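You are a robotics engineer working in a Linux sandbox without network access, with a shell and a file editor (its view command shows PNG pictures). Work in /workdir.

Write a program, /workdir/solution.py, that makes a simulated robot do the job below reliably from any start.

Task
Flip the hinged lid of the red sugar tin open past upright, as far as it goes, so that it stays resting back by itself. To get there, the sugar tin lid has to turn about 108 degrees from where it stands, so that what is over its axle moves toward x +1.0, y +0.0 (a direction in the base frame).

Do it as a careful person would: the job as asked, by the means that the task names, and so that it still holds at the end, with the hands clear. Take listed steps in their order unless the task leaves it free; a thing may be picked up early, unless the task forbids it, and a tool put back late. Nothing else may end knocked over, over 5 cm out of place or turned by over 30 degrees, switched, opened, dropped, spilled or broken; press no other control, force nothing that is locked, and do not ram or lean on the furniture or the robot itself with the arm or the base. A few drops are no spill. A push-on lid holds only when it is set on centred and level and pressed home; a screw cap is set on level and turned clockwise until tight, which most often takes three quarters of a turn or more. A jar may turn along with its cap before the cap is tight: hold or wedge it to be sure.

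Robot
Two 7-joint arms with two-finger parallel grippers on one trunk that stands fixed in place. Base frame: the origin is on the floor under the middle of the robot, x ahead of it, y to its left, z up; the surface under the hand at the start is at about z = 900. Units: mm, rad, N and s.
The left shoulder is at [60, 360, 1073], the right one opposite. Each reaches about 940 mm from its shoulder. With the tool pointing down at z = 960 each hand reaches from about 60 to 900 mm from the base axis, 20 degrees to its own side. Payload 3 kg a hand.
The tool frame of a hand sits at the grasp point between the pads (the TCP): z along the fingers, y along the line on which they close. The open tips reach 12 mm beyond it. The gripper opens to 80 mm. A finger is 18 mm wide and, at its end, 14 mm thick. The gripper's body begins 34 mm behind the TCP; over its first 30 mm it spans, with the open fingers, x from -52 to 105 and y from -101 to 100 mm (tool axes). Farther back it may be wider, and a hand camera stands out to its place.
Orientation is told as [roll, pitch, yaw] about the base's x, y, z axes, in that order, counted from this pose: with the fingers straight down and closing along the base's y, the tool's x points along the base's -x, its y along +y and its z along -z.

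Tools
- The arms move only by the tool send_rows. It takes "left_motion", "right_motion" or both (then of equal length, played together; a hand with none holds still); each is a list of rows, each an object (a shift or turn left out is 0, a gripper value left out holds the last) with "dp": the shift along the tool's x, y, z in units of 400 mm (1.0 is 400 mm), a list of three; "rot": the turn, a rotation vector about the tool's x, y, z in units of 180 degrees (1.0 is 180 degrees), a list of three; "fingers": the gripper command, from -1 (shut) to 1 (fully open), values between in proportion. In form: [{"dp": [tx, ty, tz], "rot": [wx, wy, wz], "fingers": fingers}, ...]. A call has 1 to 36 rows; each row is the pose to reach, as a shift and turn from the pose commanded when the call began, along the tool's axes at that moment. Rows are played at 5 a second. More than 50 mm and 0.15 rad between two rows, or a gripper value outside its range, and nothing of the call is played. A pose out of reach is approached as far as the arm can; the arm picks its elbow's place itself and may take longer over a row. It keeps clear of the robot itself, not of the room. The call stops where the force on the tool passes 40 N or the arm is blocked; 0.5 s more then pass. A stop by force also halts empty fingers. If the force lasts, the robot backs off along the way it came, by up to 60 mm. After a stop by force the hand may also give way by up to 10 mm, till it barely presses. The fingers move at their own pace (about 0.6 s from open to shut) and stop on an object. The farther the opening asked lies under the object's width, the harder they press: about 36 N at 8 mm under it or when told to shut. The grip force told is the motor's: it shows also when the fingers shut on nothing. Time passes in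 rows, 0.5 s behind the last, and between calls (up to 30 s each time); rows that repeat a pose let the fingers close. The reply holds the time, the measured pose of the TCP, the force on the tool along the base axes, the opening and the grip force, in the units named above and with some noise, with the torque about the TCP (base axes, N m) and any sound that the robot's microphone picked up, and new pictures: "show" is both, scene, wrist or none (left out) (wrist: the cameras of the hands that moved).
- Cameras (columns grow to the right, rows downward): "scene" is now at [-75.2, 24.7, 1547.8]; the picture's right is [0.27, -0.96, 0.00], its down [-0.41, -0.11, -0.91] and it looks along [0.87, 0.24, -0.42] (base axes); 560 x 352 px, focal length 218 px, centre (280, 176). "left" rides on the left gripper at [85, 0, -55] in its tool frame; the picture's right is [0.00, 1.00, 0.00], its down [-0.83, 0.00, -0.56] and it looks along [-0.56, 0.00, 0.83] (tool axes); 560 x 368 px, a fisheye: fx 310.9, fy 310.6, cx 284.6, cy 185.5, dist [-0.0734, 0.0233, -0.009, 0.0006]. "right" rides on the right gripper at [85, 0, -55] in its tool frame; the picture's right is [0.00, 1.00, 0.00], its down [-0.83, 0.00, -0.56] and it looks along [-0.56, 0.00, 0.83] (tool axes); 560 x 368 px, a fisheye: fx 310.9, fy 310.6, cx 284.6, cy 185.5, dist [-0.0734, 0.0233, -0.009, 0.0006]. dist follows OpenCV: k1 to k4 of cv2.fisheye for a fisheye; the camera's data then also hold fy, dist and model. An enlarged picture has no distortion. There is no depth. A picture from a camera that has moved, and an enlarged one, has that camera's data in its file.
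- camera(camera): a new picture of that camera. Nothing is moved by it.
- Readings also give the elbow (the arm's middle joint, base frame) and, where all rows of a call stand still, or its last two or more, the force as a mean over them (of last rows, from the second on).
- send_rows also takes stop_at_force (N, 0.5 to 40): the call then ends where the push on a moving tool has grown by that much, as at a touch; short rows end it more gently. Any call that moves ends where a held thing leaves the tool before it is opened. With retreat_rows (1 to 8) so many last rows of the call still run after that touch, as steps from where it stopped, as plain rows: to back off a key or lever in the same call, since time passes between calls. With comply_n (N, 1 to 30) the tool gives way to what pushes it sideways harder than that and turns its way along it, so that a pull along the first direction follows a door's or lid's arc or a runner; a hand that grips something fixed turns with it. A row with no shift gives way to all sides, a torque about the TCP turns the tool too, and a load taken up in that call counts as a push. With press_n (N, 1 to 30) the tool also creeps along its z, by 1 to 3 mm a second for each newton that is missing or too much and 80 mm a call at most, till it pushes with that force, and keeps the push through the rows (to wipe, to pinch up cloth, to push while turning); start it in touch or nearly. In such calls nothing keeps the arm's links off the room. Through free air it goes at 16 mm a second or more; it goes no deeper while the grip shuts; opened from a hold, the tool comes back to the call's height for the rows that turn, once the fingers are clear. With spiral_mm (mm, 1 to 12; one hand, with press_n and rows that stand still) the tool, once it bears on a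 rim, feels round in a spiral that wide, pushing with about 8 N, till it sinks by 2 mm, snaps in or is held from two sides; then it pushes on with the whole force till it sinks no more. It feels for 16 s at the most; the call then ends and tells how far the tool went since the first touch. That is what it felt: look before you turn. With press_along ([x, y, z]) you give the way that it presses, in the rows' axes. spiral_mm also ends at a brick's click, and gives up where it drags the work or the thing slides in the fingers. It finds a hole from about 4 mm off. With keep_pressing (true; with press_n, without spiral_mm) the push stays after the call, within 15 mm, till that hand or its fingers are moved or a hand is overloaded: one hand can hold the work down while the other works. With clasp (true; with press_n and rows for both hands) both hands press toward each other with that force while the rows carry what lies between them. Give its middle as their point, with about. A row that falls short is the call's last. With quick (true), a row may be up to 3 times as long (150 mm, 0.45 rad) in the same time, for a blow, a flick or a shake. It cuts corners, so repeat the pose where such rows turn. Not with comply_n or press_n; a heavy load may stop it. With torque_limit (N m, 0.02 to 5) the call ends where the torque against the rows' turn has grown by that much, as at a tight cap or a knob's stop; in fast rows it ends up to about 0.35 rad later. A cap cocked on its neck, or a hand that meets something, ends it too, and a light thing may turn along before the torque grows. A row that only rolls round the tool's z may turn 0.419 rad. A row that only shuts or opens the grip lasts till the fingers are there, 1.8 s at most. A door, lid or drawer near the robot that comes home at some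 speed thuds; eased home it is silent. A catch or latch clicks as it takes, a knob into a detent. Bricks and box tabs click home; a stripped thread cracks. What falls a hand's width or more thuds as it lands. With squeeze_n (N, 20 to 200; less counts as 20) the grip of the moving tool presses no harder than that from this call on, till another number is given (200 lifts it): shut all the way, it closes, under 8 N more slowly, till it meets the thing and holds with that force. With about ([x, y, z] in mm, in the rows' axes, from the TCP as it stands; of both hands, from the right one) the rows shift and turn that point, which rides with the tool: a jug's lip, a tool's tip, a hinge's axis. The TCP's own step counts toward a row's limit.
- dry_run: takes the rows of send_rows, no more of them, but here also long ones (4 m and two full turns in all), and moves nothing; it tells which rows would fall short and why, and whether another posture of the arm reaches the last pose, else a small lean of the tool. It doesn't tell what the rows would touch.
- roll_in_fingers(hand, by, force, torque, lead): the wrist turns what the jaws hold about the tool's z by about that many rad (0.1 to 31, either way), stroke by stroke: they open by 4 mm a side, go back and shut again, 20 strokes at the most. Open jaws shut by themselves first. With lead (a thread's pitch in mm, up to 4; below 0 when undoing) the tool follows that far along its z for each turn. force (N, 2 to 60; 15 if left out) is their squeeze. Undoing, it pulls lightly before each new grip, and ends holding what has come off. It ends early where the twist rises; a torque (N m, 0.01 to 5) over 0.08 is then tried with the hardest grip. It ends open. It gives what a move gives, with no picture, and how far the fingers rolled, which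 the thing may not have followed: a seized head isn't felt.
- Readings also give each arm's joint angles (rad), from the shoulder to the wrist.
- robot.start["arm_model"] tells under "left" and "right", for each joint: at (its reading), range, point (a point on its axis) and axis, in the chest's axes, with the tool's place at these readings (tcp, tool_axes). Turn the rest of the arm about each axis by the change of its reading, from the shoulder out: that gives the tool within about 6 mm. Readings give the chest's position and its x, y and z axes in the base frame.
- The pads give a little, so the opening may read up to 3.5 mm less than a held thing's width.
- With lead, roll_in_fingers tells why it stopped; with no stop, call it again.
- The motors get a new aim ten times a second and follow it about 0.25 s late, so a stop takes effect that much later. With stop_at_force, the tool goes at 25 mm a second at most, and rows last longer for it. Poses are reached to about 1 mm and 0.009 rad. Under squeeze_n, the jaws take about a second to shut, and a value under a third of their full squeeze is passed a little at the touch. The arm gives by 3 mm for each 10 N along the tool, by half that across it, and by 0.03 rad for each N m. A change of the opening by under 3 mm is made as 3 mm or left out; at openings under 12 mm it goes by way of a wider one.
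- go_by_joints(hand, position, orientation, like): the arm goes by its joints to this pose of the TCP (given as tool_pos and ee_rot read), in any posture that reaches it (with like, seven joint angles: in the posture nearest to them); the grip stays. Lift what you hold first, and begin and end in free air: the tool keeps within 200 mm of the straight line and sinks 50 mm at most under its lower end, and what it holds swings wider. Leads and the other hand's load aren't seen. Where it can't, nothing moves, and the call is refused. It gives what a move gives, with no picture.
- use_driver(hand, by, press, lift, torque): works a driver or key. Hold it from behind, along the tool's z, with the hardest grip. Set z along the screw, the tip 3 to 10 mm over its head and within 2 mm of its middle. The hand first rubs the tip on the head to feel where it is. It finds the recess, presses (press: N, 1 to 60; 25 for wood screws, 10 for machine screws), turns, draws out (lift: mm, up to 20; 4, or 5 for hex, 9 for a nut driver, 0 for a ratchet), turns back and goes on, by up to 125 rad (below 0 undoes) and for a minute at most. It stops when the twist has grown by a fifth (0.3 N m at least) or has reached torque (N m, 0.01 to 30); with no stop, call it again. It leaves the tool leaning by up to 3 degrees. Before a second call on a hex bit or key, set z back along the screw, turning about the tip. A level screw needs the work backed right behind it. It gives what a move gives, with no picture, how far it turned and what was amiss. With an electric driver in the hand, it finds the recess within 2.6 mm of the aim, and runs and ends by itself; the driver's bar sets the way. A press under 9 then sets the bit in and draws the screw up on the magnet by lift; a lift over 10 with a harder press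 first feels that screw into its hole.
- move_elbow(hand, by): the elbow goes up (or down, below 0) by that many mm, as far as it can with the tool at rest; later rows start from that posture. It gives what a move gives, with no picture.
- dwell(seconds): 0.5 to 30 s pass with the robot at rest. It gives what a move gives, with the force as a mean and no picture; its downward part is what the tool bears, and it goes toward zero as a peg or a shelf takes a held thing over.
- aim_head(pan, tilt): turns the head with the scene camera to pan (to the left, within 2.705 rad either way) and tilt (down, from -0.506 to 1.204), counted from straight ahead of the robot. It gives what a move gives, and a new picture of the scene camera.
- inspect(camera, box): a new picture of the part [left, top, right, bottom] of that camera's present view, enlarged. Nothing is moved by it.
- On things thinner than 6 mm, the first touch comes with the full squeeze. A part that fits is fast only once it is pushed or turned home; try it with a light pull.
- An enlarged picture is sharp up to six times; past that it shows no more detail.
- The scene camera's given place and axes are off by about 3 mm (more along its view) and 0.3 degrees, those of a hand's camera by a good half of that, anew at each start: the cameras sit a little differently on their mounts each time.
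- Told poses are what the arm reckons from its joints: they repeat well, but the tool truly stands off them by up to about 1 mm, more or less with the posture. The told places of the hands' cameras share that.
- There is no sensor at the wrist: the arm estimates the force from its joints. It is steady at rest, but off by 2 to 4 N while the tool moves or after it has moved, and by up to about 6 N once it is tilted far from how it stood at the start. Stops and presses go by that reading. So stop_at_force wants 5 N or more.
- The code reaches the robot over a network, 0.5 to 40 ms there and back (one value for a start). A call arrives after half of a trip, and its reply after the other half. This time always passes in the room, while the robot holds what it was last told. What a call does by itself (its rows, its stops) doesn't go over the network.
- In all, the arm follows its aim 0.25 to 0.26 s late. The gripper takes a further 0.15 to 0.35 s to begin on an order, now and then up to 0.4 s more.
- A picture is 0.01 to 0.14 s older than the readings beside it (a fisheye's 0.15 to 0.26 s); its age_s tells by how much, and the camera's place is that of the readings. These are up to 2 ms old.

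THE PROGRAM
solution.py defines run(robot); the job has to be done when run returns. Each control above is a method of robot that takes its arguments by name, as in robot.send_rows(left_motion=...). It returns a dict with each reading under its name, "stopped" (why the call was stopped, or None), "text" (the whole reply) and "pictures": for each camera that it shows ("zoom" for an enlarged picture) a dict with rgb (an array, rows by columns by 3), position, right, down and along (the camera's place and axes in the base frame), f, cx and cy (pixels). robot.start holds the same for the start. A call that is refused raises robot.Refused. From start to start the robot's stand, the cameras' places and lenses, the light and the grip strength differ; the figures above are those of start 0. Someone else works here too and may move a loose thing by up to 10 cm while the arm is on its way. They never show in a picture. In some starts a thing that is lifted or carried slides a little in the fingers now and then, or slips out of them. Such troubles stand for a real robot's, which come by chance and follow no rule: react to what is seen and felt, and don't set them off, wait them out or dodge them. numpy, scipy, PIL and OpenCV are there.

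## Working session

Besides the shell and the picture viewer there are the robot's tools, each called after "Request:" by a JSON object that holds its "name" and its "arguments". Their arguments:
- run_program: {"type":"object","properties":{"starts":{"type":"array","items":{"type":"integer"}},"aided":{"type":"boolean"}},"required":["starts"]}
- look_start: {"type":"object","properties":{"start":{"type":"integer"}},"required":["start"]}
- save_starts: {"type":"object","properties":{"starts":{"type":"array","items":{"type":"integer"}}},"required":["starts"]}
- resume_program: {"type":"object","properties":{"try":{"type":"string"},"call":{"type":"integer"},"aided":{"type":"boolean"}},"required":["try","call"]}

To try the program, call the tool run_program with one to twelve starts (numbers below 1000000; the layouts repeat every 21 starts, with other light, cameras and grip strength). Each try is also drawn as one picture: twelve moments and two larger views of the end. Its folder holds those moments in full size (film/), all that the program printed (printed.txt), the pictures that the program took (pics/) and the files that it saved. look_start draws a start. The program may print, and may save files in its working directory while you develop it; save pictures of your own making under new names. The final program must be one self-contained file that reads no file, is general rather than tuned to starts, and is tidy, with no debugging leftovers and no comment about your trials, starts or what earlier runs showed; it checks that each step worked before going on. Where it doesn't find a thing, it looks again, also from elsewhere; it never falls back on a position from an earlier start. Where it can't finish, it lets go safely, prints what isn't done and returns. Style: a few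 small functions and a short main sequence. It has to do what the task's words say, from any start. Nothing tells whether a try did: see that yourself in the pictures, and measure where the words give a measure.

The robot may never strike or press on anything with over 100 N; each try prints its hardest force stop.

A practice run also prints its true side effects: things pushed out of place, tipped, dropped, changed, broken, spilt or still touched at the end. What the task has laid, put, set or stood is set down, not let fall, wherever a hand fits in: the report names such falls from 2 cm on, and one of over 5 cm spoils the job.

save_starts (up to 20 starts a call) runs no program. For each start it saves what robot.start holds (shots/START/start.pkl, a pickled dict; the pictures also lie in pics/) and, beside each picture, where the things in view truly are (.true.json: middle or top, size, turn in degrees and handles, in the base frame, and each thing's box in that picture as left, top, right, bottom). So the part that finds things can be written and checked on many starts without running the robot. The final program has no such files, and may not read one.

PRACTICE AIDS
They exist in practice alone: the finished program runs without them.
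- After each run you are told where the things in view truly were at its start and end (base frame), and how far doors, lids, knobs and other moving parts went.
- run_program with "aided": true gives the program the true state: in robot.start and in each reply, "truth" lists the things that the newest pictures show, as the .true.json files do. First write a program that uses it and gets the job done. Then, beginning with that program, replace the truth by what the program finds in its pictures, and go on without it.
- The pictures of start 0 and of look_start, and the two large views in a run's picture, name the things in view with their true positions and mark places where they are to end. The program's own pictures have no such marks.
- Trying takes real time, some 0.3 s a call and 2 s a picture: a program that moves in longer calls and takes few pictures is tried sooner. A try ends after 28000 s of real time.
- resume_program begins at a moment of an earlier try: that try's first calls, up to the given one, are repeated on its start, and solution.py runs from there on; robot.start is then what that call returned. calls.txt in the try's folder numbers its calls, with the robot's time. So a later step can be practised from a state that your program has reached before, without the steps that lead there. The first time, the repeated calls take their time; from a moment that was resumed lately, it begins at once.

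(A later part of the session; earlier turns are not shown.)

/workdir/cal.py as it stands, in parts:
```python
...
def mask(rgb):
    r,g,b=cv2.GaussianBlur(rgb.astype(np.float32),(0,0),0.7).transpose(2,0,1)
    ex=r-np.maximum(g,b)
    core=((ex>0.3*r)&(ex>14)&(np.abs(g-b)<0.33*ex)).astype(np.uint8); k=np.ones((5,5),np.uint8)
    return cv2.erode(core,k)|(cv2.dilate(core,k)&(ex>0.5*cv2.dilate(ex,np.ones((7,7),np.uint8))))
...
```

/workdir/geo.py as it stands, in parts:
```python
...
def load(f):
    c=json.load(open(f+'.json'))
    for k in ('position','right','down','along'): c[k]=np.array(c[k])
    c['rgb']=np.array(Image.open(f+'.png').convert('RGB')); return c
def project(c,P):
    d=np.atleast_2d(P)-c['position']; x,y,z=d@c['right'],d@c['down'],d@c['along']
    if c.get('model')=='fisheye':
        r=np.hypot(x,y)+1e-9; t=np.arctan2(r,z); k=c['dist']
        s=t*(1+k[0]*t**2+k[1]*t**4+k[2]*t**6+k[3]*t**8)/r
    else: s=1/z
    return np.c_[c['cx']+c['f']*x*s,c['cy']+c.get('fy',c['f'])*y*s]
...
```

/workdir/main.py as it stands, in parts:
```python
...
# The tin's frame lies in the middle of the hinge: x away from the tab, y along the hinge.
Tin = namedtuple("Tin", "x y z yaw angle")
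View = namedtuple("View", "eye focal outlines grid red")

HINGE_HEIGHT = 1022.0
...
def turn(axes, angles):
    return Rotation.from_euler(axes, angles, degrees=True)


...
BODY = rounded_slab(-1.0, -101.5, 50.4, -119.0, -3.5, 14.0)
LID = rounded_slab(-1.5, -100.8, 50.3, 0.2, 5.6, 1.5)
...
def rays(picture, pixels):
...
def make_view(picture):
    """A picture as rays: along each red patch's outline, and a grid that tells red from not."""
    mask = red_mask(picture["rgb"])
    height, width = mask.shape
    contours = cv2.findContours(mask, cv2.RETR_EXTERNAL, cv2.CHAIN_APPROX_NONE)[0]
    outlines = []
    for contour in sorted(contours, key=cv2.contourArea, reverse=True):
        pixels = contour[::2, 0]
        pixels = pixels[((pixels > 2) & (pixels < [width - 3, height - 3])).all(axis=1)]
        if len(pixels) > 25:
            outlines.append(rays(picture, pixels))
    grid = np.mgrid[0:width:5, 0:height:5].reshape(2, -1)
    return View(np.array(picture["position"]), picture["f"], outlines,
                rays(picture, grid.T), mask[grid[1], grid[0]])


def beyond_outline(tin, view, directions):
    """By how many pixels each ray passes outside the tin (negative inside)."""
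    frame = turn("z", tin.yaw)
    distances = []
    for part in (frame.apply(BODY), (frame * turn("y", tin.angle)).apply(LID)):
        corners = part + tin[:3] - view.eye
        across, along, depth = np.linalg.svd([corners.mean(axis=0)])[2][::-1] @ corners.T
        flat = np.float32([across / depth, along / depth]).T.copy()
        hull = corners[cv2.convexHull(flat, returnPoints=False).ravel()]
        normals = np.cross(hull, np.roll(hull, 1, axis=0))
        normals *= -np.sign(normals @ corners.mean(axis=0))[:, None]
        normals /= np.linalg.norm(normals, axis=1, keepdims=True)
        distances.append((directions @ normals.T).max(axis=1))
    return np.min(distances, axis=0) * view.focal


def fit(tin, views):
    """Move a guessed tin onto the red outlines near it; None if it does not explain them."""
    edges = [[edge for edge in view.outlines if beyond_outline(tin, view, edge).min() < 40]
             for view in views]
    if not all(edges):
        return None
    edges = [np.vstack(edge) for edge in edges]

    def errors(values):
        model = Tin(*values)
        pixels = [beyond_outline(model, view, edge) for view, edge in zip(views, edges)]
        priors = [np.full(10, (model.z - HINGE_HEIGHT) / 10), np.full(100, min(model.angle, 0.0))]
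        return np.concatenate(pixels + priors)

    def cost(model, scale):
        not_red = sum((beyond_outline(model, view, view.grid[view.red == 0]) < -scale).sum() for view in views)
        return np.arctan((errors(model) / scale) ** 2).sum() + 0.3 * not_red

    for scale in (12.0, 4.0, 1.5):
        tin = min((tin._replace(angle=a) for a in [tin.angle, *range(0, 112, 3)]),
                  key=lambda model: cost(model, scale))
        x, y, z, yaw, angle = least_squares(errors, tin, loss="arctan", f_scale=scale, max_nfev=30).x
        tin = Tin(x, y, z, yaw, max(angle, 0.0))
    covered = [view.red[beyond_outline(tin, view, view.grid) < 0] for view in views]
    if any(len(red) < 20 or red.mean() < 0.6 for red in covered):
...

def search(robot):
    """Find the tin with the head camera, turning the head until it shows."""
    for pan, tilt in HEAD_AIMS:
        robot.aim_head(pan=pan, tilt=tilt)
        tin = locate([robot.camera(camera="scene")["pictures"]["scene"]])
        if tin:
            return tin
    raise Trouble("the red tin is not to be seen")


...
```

Request:
{"name": "run_program", "arguments": {"starts": [1,2,3], "aided": true}}

```text
start 1: the program ran to its end; ended at 154 s after 123 calls; force stops 0; side effects: none; picture: runs/011_start1/film.png
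truly, at the start (base frame, mm): sugar tin lid middle [549.0, -50.0, 1025.0], turned to -0.0 degrees (shut 0.0, open 110.0); sugar tin middle [550.0, -50.0, 960.0], turned -90.0 degrees; fork middle [881.0, 157.0, 982.0], turned 117.0 degrees
truly, at the end (base frame, mm): sugar tin lid middle [627.0, -36.0, 1070.0], turned to 109.3 degrees (shut 0.0, open 110.0); sugar tin middle [556.0, -42.0, 960.0], turned -85.0 degrees; fork middle [881.0, 157.0, 982.0], turned 117.0 degrees; wooden fork middle [902.0, 26.0, 1029.0], turned 88.0 degrees; fork middle [910.0, 143.0, 999.0], turned -18.0 degrees; nylon scraper middle [891.0, 10.0, 1011.0], turned 73.0 degrees; spoon middle [907.0, 195.0, 995.0], turned 44.0 degrees; plastic cooking spoon middle [925.0, 38.0, 1047.0], turned 101.0 degrees; fork middle [924.0, 102.0, 999.0], turned -83.0 degrees; cutlery drainer middle [918.0, 160.0, 969.0], turned -90.0 degrees; tongs arm middle [876.0, -61.0, 996.0], turned to 0.2 degrees (shut 0.0, open 18.0); washer start button middle [350.0, 284.0, 776.0], slid to -0.0 (shut 0.0, open 2.0); spoon middle [945.0, 118.0, 997.0], turned -54.0 degrees; kitchen tongs middle [904.0, -68.0, 1020.0], turned 167.0 degrees; spoon middle [957.0, 125.0, 1006.0], turned -29.0 degrees; utensil crock middle [915.0, -7.0, 970.0], turned -90.0 degrees
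truly, parts that move: sugar tin lid turns from 0 (shut) to 110 (open) degrees: -0 at the start, -0 to 110 on the way, 109.3 at the end; tongs arm turns from 0 (shut) to 18 (open) degrees: 0.2 at the start, 0.2 to 0.2 on the way, 0.2 at the end; dishwasher auto button slides from 0 (shut) to 2 (open) mm: -0 at the start, -0 to -0 on the way, -0 at the end; dishwasher eco button slides from 0 (shut) to 2 (open) mm: -0 at the start, -0 to -0 on the way, -0 at the end; dishwasher intensive button slides from 0 (shut) to 2 (open) mm: -0 at the start, -0 to -0 on the way, -0 at the end; dishwasher power button slides from 0 (shut) to 2 (open) mm: -0 at the start, -0 to -0 on the way, -0 at the end; dishwasher quick button slides from 0 (shut) to 2 (open) mm: -0 at the start, -0 to -0 on the way, -0 at the end; tongs lock ring slides from 0 (shut) to 6 (open) mm: 0 at the start, 0 to 0 on the way, 0 at the end
t10 est [599.9, -48.6, 1021.4, 0.6, 0.0] true [601, -50, 1022] -0.0 yaw -90.0 tilt 0 F [-1, -1, 1] w 52.0 0 q7 0.682
t14 est [601.1, -46.0, 1022.7, 2.4, 0.0] true [601, -50, 1022] -0.0 yaw -90.0 tilt 0 F [-2, -1, 0] w 52.0 0 q7 1.398
t32 est [601.9, -48.0, 1023.2, 0.9, 3.0] true [601, -49, 1022] 6.5 yaw -89.0 tilt 0 F [2, -2, 0] w 27.5 24 q7 1.086
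  [send_rows] ['heard: click']
Trouble: the catch did not let go
  [send_rows] ['right hand out of reach, approached as far as the arm can: row 4 (row 4: the arm would meet the other arm; short by 3.0 mm and 0.017 rad)']
While drawing back: the right hand fell short of its goal
t52 est [602.3, -42.6, 1029.6, 2.8, 39.0] true [603, -44, 1022] -0.0 yaw -87.0 tilt 0 F [-2, -1, 0] w 51.7 0 q7 0.682
t54 est [603.1, -40.7, 1030.0, 4.4, 28.9] true [603, -44, 1022] -0.0 yaw -87.0 tilt 0 F [-2, -1, 0] w 51.7 0 q7 0.949
Trouble: the tin has been moved
t70 est [602.3, -42.4, 1021.3, 3.1, 0.0] true [603, -44, 1022] -0.0 yaw -87.0 tilt 0 F [-1, -1, 0] w 51.7 0 q7 0.651
t73 est [603.0, -40.7, 1022.5, 4.4, 0.0] true [603, -44, 1022] -0.0 yaw -87.0 tilt 0 F [-2, -1, 1] w 51.7 0 q7 1.463
t91 est [604.0, -41.7, 1023.3, 3.4, 5.5] true [603, -42, 1022] 6.3 yaw -86.0 tilt 0 F [2, -1, 0] w 27.5 25 q7 1.096
t104 est [601.7, -39.8, 1021.3, 4.3, 36.6] true [602, -41, 1022] 37.2 yaw -86.0 tilt 0 F [-1, -2, 0] w 27.5 24 q7 0.541
t110 est [601.7, -39.4, 1021.6, 4.9, 37.0] true [602, -41, 1022] 37.2 yaw -86.0 tilt 0 F [-1, -1, 0] w 52.6 0 q7 0.911
t120 est [603.6, -38.5, 1021.3, 4.5, 71.9] true [604, -40, 1022] 74.2 yaw -86.0 tilt 0 F [-2, -1, 2] w 27.5 24 q7 0.524
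t126 est [603.3, -38.2, 1021.4, 4.9, 74.2] true [604, -40, 1022] 74.3 yaw -86.0 tilt 0 F [-1, 0, 0] w 51.5 0 q7 0.607
t133 est [604.9, -36.6, 1021.0, 5.3, 88.6] true [606, -39, 1022] 91.6 yaw -86.0 tilt 0 F [0, -2, 4] w 27.5 24 q7 0.525
t139 est [605.1, -38.1, 1021.0, 6.1, 92.9] true [606, -39, 1022] 91.6 yaw -86.0 tilt 0 F [-1, -2, 0] w 51.5 0 q7 0.691
t147 est [606.2, -36.7, 1021.4, 5.7, 112.1] true [608, -37, 1022] 110.0 yaw -85.0 tilt 1 F [-1, -2, 4] w 27.4 24 q7 0.517
t154 est [605.5, -37.0, 1021.8, 5.3, 108.6] true [607, -38, 1022] 109.3 yaw -85.0 tilt 0 F [0, -1, 0] w 52.4 0 q7 0.517
Done: the lid rests open at 109 degrees.

start 2: the program ran to its end; ended at 96 s after 74 calls; force stops 0; side effects: none; picture: runs/011_start2/film.png
truly, at the start (base frame, mm): sugar tin lid middle [549.0, 0.0, 1025.0], turned to -0.0 degrees (shut 0.0, open 110.0); fork middle [881.0, 207.0, 982.0], turned 117.0 degrees; spoon middle [907.0, 245.0, 995.0], turned 44.0 degrees; fork middle [896.0, 229.0, 973.0], turned 96.0 degrees; plastic cooking spoon middle [925.0, 87.0, 1047.0], turned 101.0 degrees; wooden fork middle [902.0, 76.0, 1029.0], turned 88.0 degrees; fork middle [910.0, 193.0, 999.0], turned -18.0 degrees; fork middle [910.0, 240.0, 984.0], turned 90.0 degrees; fork middle [923.0, 264.0, 996.0], turned 90.0 degrees; sugar tin middle [550.0, 0.0, 960.0], turned -90.0 degrees; fork middle [931.0, 262.0, 997.0], turned 86.0 degrees; fork middle [924.0, 152.0, 999.0], turned -83.0 degrees; nylon scraper middle [891.0, 59.0, 1011.0], turned 73.0 degrees; spoon middle [957.0, 175.0, 1006.0], turned -29.0 degrees; spoon middle [945.0, 168.0, 997.0], turned -54.0 degrees; cutlery drainer middle [918.0, 210.0, 969.0], turned -90.0 degrees
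truly, at the end (base frame, mm): sugar tin lid middle [623.0, -2.0, 1070.0], turned to 109.4 degrees (shut 0.0, open 110.0); sugar tin middle [552.0, 0.0, 960.0], turned -91.0 degrees; fork middle [881.0, 207.0, 982.0], turned 117.0 degrees; fork middle [896.0, 229.0, 973.0], turned 96.0 degrees; wooden fork middle [902.0, 76.0, 1029.0], turned 88.0 degrees; fork middle [910.0, 193.0, 999.0], turned -18.0 degrees; nylon scraper middle [891.0, 59.0, 1011.0], turned 73.0 degrees; fork middle [910.0, 240.0, 984.0], turned 90.0 degrees; plastic cooking spoon middle [925.0, 87.0, 1047.0], turned 101.0 degrees; spoon middle [907.0, 245.0, 995.0], turned 44.0 degrees; fork middle [924.0, 152.0, 999.0], turned -83.0 degrees; fork middle [923.0, 264.0, 996.0], turned 90.0 degrees; cutlery drainer middle [918.0, 210.0, 969.0], turned -90.0 degrees; tongs arm middle [876.0, -11.0, 996.0], turned to 0.2 degrees (shut 0.0, open 18.0); spoon middle [945.0, 168.0, 997.0], turned -54.0 degrees; kitchen tongs middle [904.0, -18.0, 1020.0], turned 167.0 degrees
truly, parts that move: sugar tin lid turns from 0 (shut) to 110 (open) degrees: -0 at the start, -0 to 110 on the way, 109.4 at the end; tongs arm turns from 0 (shut) to 18 (open) degrees: 0.2 at the start, 0.2 to 0.2 on the way, 0.2 at the end; dishwasher auto button slides from 0 (shut) to 2 (open) mm: -0 at the start, -0 to -0 on the way, -0 at the end; dishwasher eco button slides from 0 (shut) to 2 (open) mm: -0 at the start, -0 to -0 on the way, -0 at the end; dishwasher intensive button slides from 0 (shut) to 2 (open) mm: -0 at the start, -0 to -0 on the way, -0 at the end; dishwasher power button slides from 0 (shut) to 2 (open) mm: -0 at the start, -0 to -0 on the way, -0 at the end; dishwasher quick button slides from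 0 (shut) to 2 (open) mm: -0 at the start, -0 to -0 on the way, -0 at the end; tongs lock ring slides from 0 (shut) to 6 (open) mm: 0 at the start, 0 to 0 on the way, 0 at the end
t11 est [601.1, -0.0, 1021.4, 0.0, 0.0] true [601, 0, 1022] -0.0 yaw -90.0 tilt 0 F [0, 0, 1] w 51.9 0 q7 0.815
t14 est [600.7, -0.4, 1022.4, -0.3, 0.5] true [601, 0, 1022] -0.0 yaw -90.0 tilt 0 F [2, -1, 1] w 51.9 0 q7 1.667
t32 est [600.7, 0.4, 1022.5, -0.1, 6.0] true [601, 0, 1022] 5.8 yaw -90.0 tilt 0 F [7, 0, -1] w 27.6 26 q7 1.363
t45 est [599.5, -0.9, 1022.7, -0.8, 36.7] true [600, -1, 1022] 36.9 yaw -91.0 tilt 0 F [0, 0, 0] w 27.6 26 q7 0.733
t51 est [599.6, -0.5, 1022.0, -0.7, 37.0] true [600, -1, 1022] 36.8 yaw -91.0 tilt 0 F [1, -2, 1] w 51.6 0 q7 1.199
t60 est [602.4, -1.6, 1022.3, -2.0, 70.8] true [603, -1, 1022] 73.3 yaw -91.0 tilt 0 F [0, 1, 1] w 27.6 26 q7 0.717
t67 est [602.8, -0.9, 1021.9, -1.3, 73.4] true [603, -1, 1022] 73.3 yaw -91.0 tilt 0 F [1, -1, 1] w 52.5 0 q7 0.86
t74 est [604.0, -1.2, 1021.5, -1.1, 90.1] true [604, -1, 1022] 90.7 yaw -91.0 tilt 0 F [1, 0, 4] w 27.6 26 q7 0.712
t81 est [603.2, -1.2, 1022.2, -1.3, 91.1] true [604, -1, 1022] 90.7 yaw -91.0 tilt 0 F [2, -2, 0] w 52.5 0 q7 0.955
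t89 est [604.2, -1.9, 1023.3, -1.3, 112.3] true [606, -2, 1022] 110.0 yaw -91.0 tilt 1 F [0, 2, 4] w 27.6 26 q7 0.726
t96 est [603.5, -1.1, 1022.1, -1.1, 108.9] true [603, -2, 1022] 109.4 yaw -91.0 tilt 0 F [0, -1, 0] w 52.5 0 q7 0.812
Done: the lid rests open at 109 degrees.

start 3: the program ran to its end; ended at 102 s after 102 calls; force stops 0; side effects: none; picture: runs/011_start3/film.png
truly, at the start (base frame, mm): sugar tin lid middle [599.0, 0.0, 1025.0], turned to -0.0 degrees (shut 0.0, open 110.0); sugar tin middle [600.0, 0.0, 960.0], turned -90.0 degrees; fork middle [931.0, 207.0, 982.0], turned 117.0 degrees; wooden fork middle [952.0, 76.0, 1029.0], turned 88.0 degrees; plastic cooking spoon middle [975.0, 87.0, 1047.0], turned 101.0 degrees
truly, at the end (base frame, mm): sugar tin lid middle [599.0, 0.0, 1025.0], turned to -0.0 degrees (shut 0.0, open 110.0); sugar tin middle [600.0, 0.0, 960.0], turned -90.0 degrees; fork middle [931.0, 207.0, 982.0], turned 117.0 degrees; fork middle [946.0, 229.0, 973.0], turned 96.0 degrees; wooden fork middle [952.0, 76.0, 1029.0], turned 88.0 degrees; fork middle [960.0, 193.0, 999.0], turned -18.0 degrees; nylon scraper middle [941.0, 59.0, 1011.0], turned 73.0 degrees; fork middle [960.0, 240.0, 984.0], turned 90.0 degrees; plastic cooking spoon middle [975.0, 87.0, 1047.0], turned 101.0 degrees; spoon middle [957.0, 245.0, 995.0], turned 44.0 degrees; fork middle [974.0, 152.0, 999.0], turned -83.0 degrees; cutlery drainer middle [968.0, 210.0, 969.0], turned -90.0 degrees; tongs arm middle [926.0, -11.0, 996.0], turned to 0.2 degrees (shut 0.0, open 18.0); spoon middle [995.0, 168.0, 997.0], turned -54.0 degrees; spoon middle [1007.0, 175.0, 1006.0], turned -29.0 degrees; kitchen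 tongs middle [954.0, -18.0, 1020.0], turned 167.0 degrees
truly, parts that move: sugar tin lid turns from 0 (shut) to 110 (open) degrees: -0 at the start, -0 to -0 on the way, -0 at the end; tongs arm turns from 0 (shut) to 18 (open) degrees: 0.2 at the start, 0.2 to 0.2 on the way, 0.2 at the end; washer start button slides from 0 (shut) to 2 (open) mm: -0 at the start, -0 to -0 on the way, -0 at the end
t10 est [650.1, 1.7, 1030.5, 0.3, 31.8] true [651, 0, 1022] -0.0 yaw -90.0 tilt 0 F [1, 0, 0] w 52.0 0 q7 0.77
t13 est [650.3, 1.9, 1030.2, 0.7, 21.7] true [651, 0, 1022] -0.0 yaw -90.0 tilt 0 F [-1, 0, 0] w 52.0 0 q7 0.967
Trouble: the tin has been moved
t28 est [650.2, 1.8, 1031.3, 0.6, 34.0] true [651, 0, 1022] -0.0 yaw -90.0 tilt 0 F [-1, 2, 0] w 52.0 0 q7 0.796
t31 est [651.3, 5.1, 1031.5, 2.6, 28.2] true [651, 0, 1022] -0.0 yaw -90.0 tilt 0 F [-1, -1, 0] w 52.0 0 q7 1.342
Trouble: the fingers missed the tab
t52 est [650.2, 1.8, 1031.1, 0.4, 34.3] true [651, 0, 1022] -0.0 yaw -90.0 tilt 0 F [0, 2, -1] w 52.4 0 q7 0.796
t56 est [652.0, 7.2, 1031.5, 4.0, 25.4] true [651, 0, 1022] -0.0 yaw -90.0 tilt 0 F [-1, -1, 0] w 52.4 0 q7 1.33
Trouble: the tin has been moved
t72 est [650.2, 1.8, 1030.2, 0.2, 31.4] true [651, 0, 1022] -0.0 yaw -90.0 tilt 0 F [1, 0, 1] w 52.4 0 q7 0.803
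t74 est [650.3, 2.1, 1029.5, 0.6, 21.4] true [651, 0, 1022] -0.0 yaw -90.0 tilt 0 F [0, 0, 0] w 52.4 0 q7 0.977
Trouble: the tin has been moved
t90 est [650.2, 2.2, 1030.6, 0.5, 31.5] true [651, 0, 1022] -0.0 yaw -90.0 tilt 0 F [-1, 2, -1] w 52.4 0 q7 0.798
t92 est [650.2, 1.7, 1029.8, 0.4, 21.7] true [651, 0, 1022] -0.0 yaw -90.0 tilt 0 F [-1, 0, 0] w 52.4 0 q7 0.976
Trouble: the tin has been moved
Not done: the lid of the sugar tin is not fully open.
```

```bash
cd /workdir; cat > show.py <<'E'
import sys,glob,re,numpy as np,cv2,main as M
from geo import load,project
from PIL import Image
def draw(c,t):
    v=M.make_view(c); im=c['rgb'].copy()
    for o in v.outlines:
        r=M.beyond_outline(t,v,o); uv=project(c,v.eye+o*100)
        for (u,w),e in zip(uv.astype(int),r): cv2.circle(im,(u,w),1,(0,255,0) if abs(e)<1.2 else (255,255,0) if e>0 else (0,160,255),-1)
    return im
def looks(run):
    fs=sorted(glob.glob(run+'/pics/*_left.png')+glob.glob(run+'/pics/*_right.png')); fs=[f[:-4] for f in fs if '/000_' not in f]
    groups=[];cur=[]
    for f in fs:
        cur.append(f)
        if f.endswith('right'): groups.append(cur);cur=[]
    lines=[l for l in open(run+'/printed.txt') if re.match(r't\d+ est',l)]
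    out=[]
    for g,l in zip(groups,lines):
        m=re.search(r'true \[(.*?)\] (\S+) yaw (\S+) tilt (\S+)',l)
        if m and m[3]!='None': out.append((g,M.Tin(*eval(m[1]),float(m[3])+90,float(m[2])),float(m[4])))
    return out
if __name__=='__main__':
    ims=[]
    for a in sys.argv[1:]:
        run,k=a.split(':'); g,t,_=looks('runs/'+run)[int(k)]
        ims+=[draw(load(f),t)[:,90:470] for f in g]
    while len(ims)%4: ims.append(ims[0]*0)
    Image.fromarray(np.vstack([np.hstack(ims[i:i+4]) for i in range(0,len(ims),4)])).save('pics/a.png')
E
python3 show.py 011_start3:0 011_start1:1 011_start2:5 011_start2:9 011_start1:2 011_start2:2 011_start1:15
```

```text
(no output)
```

View /workdir/pics/a.png

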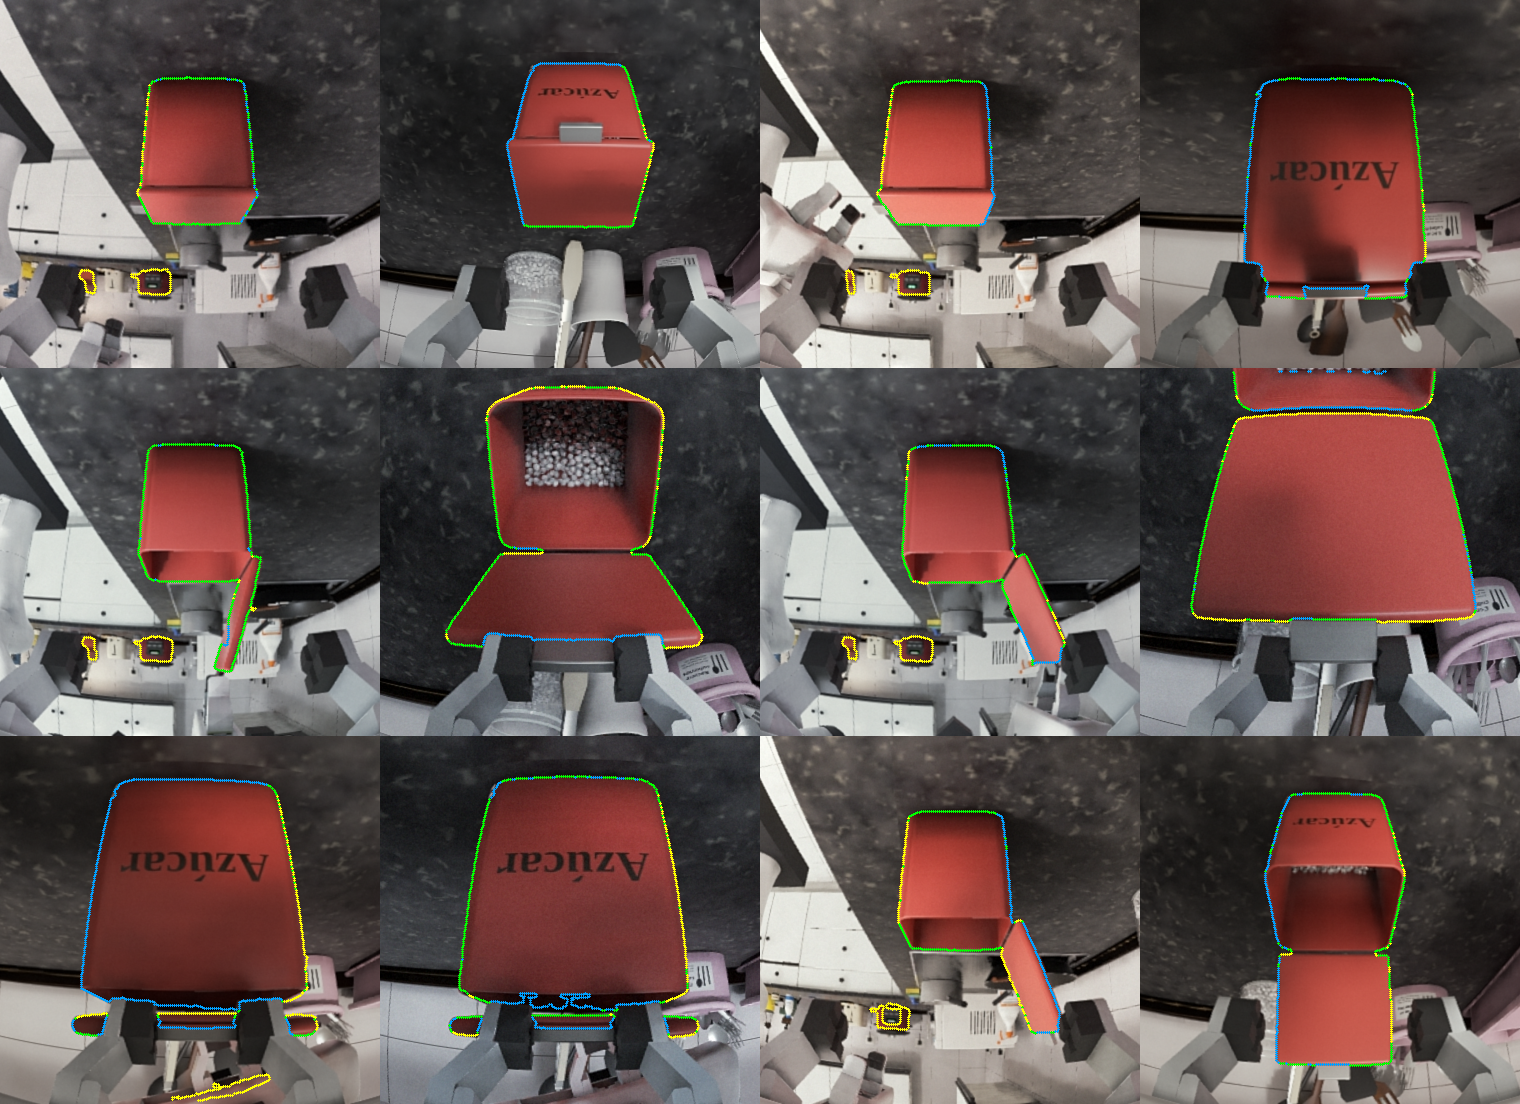

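```bash
cd /workdir; python3 - <<'E'
s=open('main.py').read()
s=s.replace('''Tin = namedtuple("Tin", "x y z yaw angle")''','''# tilt turns the whole tin about the hinge, angle only the lid, both in the opening sense.
Tin = namedtuple("Tin", "x y z yaw tilt angle")''')
old=s[s.index("def beyond_outline"):s.index("def search")]
new='''def beyond_outline(tin, view, directions):
    """By how many pixels each ray passes outside the tin (negative inside)."""
    distances = []
    for part, angle in ((BODY, tin.tilt), (LID, tin.tilt + tin.angle)):
        corners = turn("yz", [angle, tin.yaw]).apply(part) + tin[:3] - view.eye
        middle = corners.mean(axis=0)
        depth, across, along = np.linalg.svd([middle])[2] @ corners.T
        flat = np.column_stack([across / depth, along / depth]).astype(np.float32)
        hull = corners[cv2.convexHull(flat, returnPoints=False).ravel()]
        normals = np.cross(hull, np.roll(hull, 1, axis=0))
        normals *= (-np.sign(normals @ middle) / np.linalg.norm(normals, axis=1))[:, None]
        distances.append((directions @ normals.T).max(axis=1))
    return np.min(distances, axis=0) * view.focal


def fit(guess, views):
    """Move a guessed tin onto the red outlines. Returns a score up to 1, and the tin.

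    Each camera may sit a little off its told place, so its offset is fitted too.
    """
    edges = [np.vstack(view.outlines) for view in views]

    def unpack(values):
        offsets = values[6:].reshape(-1, 3)
        return Tin(*values[:6]), [v._replace(eye=v.eye + o) for v, o in zip(views, offsets)]

    def errors(values, scale):
        tin, shifted = unpack(values)
        pixels = np.concatenate([beyond_outline(tin, v, edge) for v, edge in zip(shifted, edges)])
        priors = np.r_[values[6:], tin.z - HINGE_HEIGHT, tin.tilt, 20 * min(tin.angle, 0)]
        return np.r_[np.tanh(pixels / scale), priors / 2]

    values = np.r_[guess, np.zeros(3 * len(views))]
    for scale in (12.0, 4.0, 1.5):
        values = least_squares(errors, values, args=(scale,), ftol=1e-3, max_nfev=25).x
    tin, shifted = unpack(values)
    scores = []
    for view, edge in zip(shifted, edges):
        matched = np.sum(np.abs(beyond_outline(tin, view, edge)) < 1.5)
        not_red = np.sum(beyond_outline(tin, view, view.not_red) < -1.5)
        scores.append(matched / (len(view.outlines[0]) + not_red))
    return np.mean(scores), tin._replace(angle=max(tin.angle, 0.0))


def guesses(views, known):
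    """The known tin, then a tin on the counter behind each of the largest red patches."""
    if known:
        yield known
    for view in views:
        for outline in view.outlines[:2]:
            ray = outline.mean(axis=0)
            if ray[2] < -0.2:
                middle = view.eye + ray * (HINGE_HEIGHT - 55 - view.eye[2]) / ray[2]
                yield Tin(middle[0] + 50, middle[1], HINGE_HEIGHT, 0.0, 0.0, 0.0)


def locate(pictures, known=None):
    """The tin that explains these pictures, or None."""
    views = [make_view(picture) for picture in pictures]
    if all(view.outlines for view in views):
        for guess in guesses(views, known):
            score, tin = max(fit(guess._replace(angle=angle), views)
                             for angle in {guess.angle, 0.0, 35.0, 70.0, 105.0})
            if score > 0.5:
                return tin
    return None


'''
s=s.replace(old,new)
s=s.replace('"eye focal outlines grid red"','"eye focal outlines not_red"')
s=s.replace('''    grid = np.mgrid[0:width:5, 0:height:5].reshape(2, -1)
    return View(np.array(picture["position"]), picture["f"], outlines,
                rays(picture, grid.T), mask[grid[1], grid[0]])
''','''    not_red = 5 * np.argwhere(mask[::5, ::5] == 0)[:, ::-1]
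    return View(np.array(picture["position"]), picture["f"], outlines, rays(picture, not_red))
''')
s=s.replace("and a grid that tells red from not.","and a grid of those that miss all red.")
open('main.py','w').write(s)
s=open('show.py').read()
s=s.replace("float(m[3])+90,float(m[2]))","float(m[3])+90,float(m[4]),float(m[2]))")
open('show.py','w').write(s)
E
cat > t3.py <<'E'
import sys,time,numpy as np,main as M
from show import looks
from geo import load
np.set_printoptions(suppress=True,linewidth=200)
E=[]
for run in sys.argv[1:]:
    for k,(g,t,_) in enumerate(looks(run)):
        views=[M.make_view(load(f)) for f in g]; t0=time.time()
        guess=M.Tin(*(np.array(t)+[4,-4,0,2,0,0]))._replace(tilt=0,z=1022)
        R=sorted((M.fit(guess._replace(angle=a),views) for a in {t.angle+3,0.,35.,70.,105.}),reverse=True)
        e=np.array(R[0][1])-t; E.append(e)
        other=[round(float(s),2) for s,x in R if abs(x.angle-R[0][1].angle)>5][:1]
        print(run[-10:],k,len(g),'ang',t.angle,'tilt',t.tilt,'err',e.round(1),'score %.2f'%R[0][0],other,'%.1fs'%(time.time()-t0))
print(np.mean(E,0).round(1),np.std(E,0).round(1),np.abs(E).max(0).round(1))
E
python3 t3.py runs/011_start1 runs/011_start2 runs/011_start3
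```

```text
011_start1 0 2 ang -0.0 tilt 0.0 err [-0.2 -0.7 -1.2 -0.1 -0.2  0. ] score 0.94 [0.51] 0.6s
011_start1 1 2 ang -0.0 tilt 0.0 err [-0.3 -0.3 -0.2  0.1 -0.   0. ] score 0.81 [0.44] 0.7s
011_start1 2 1 ang 6.5 tilt 0.0 err [ 0.6  1.1  0.7 -0.1 -0.4 -3.2] score 0.69 [0.3] 0.4s
011_start1 3 2 ang -0.0 tilt 0.0 err [ 0.3 -0.3 -1.3 -0.6 -0.3  0. ] score 0.94 [0.49] 0.6s
011_start1 4 2 ang -0.0 tilt 0.0 err [ 0.3 -0.3 -1.  -0.5 -0.   0. ] score 0.89 [0.71] 0.7s
011_start1 5 2 ang -0.0 tilt 0.0 err [ 0.1  0.1 -1.2 -0.4 -0.3  0. ] score 0.94 [0.55] 0.6s
011_start1 6 2 ang -0.0 tilt 0.0 err [-0.2  0.5 -0.1 -0.2 -0.1  0. ] score 0.81 [0.43] 0.9s
011_start1 7 1 ang 6.3 tilt 0.0 err [ 1.   0.4  0.5 -0.5 -0.1 -3.3] score 0.73 [0.3] 0.5s
011_start1 8 2 ang 37.2 tilt 0.0 err [-0.1  0.1 -0.5 -0.  -0.4 -0.4] score 0.73 [0.44] 0.8s
011_start1 9 2 ang 37.2 tilt 0.0 err [ 0.6  0.3 -0.7  0.2  0.  -0.1] score 0.93 [0.46] 0.7s
011_start1 10 2 ang 74.2 tilt 0.0 err [-0.2  0.2 -1.1 -0.1  0.1 -1.6] score 0.62 [0.35] 1.0s
011_start1 11 2 ang 74.3 tilt 0.0 err [ 0.4 -0.  -1.   0.1  0.  -0.2] score 0.70 [0.3] 0.7s
011_start1 12 2 ang 91.6 tilt 0.0 err [-0.5  0.4 -2.2 -0.   0.4 -1.1] score 0.68 [0.31] 0.9s
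011_start1 13 2 ang 91.6 tilt 0.0 err [-0.3  0.4 -0.9 -0.1 -0.1  0. ] score 0.91 [0.37] 0.7s
011_start1 14 2 ang 110.0 tilt 1.0 err [-0.7 -0.3 -0.7  0.1 -0.4  0. ] score 0.78 [0.35] 0.5s
011_start1 15 2 ang 109.3 tilt 0.0 err [-0.5  0.2 -0.6  0.1 -0.3  0.3] score 0.95 [0.57] 0.8s
011_start2 0 2 ang -0.0 tilt 0.0 err [ 0.1 -0.8 -0.6  0.1 -0.   0. ] score 0.94 [0.55] 0.8s
011_start2 1 2 ang -0.0 tilt 0.0 err [-0.1 -0.7 -0.3  0.3  0.2  0.2] score 0.81 [0.45] 0.8s
011_start2 2 1 ang 5.8 tilt 0.0 err [-0.5  0.4  0.6 -0.1 -0.1 -2.6] score 0.67 [] 0.5s
011_start2 3 2 ang 36.9 tilt 0.0 err [-0.8 -0.6  0.4  0.4 -0.2  0.2] score 0.67 [0.44] 0.8s
011_start2 4 2 ang 36.8 tilt 0.0 err [-0.4 -0.3 -0.3  0.5  0.2  0. ] score 1.27 [0.66] 0.6s
011_start2 5 2 ang 73.3 tilt 0.0 err [-0.7 -0.6  0.3 -0.4 -0.  -2.4] score 0.56 [0.5] 0.9s
011_start2 6 2 ang 73.3 tilt 0.0 err [-0.4 -0.9 -0.2 -0.3 -0.   0.3] score 0.75 [0.4] 0.6s
011_start2 7 2 ang 90.7 tilt 0.0 err [-0.  -1.  -0.5 -0.2  0.2 -0.5] score 0.68 [0.31] 0.6s
011_start2 8 2 ang 90.7 tilt 0.0 err [-0.8 -1.2  0.  -0.2 -0.3  1. ] score 0.91 [0.39] 0.6s
011_start2 9 2 ang 110.0 tilt 1.0 err [-1.  -0.8  0.4 -0.2 -0.2  1.5] score 1.03 [0.44] 0.6s
011_start2 10 2 ang 109.4 tilt 0.0 err [ 0.3 -0.1 -0.  -0.1 -0.2  0.1] score 1.34 [0.78] 0.6s
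011_start3 0 2 ang -0.0 tilt 0.0 err [ 1.   0.4 -0.7  0.  -0.2  0. ] score 0.94 [0.54] 0.7s
011_start3 1 2 ang -0.0 tilt 0.0 err [ 1.   0.4 -0.2  0.  -0.3  0. ] score 0.93 [0.46] 0.7s
011_start3 2 2 ang -0.0 tilt 0.0 err [ 1.1  0.5 -0.5  0.  -0.1  0. ] score 0.94 [0.55] 0.7s
011_start3 3 2 ang -0.0 tilt 0.0 err [0.5 0.7 0.  0.1 0.  0. ] score 0.88 [0.41] 0.7s
011_start3 4 2 ang -0.0 tilt 0.0 err [ 1.   0.3 -0.6 -0.  -0.2  0. ] score 0.94 [0.54] 0.6s
011_start3 5 2 ang -0.0 tilt 0.0 err [ 0.7  0.4  0.1  0.  -0.1  0. ] score 0.87 [0.4] 0.7s
011_start3 6 2 ang -0.0 tilt 0.0 err [ 1.   0.5 -0.8 -0.1 -0.1  0. ] score 0.93 [0.53] 0.7s
011_start3 7 2 ang -0.0 tilt 0.0 err [ 1.1  0.7 -0.5  0.  -0.2  0. ] score 0.93 [0.93] 0.6s
011_start3 8 2 ang -0.0 tilt 0.0 err [ 1.1  0.5 -0.6  0.  -0.1  0. ] score 0.94 [0.55] 0.6s
011_start3 9 2 ang -0.0 tilt 0.0 err [ 1.   0.3 -0.3 -0.  -0.1  0. ] score 0.92 [0.74] 0.5s
[ 0.1 -0.  -0.4 -0.1 -0.1 -0.3] [0.7 0.6 0.6 0.2 0.2 1. ] [1.1 1.2 2.2 0.6 0.4 3.3]
```

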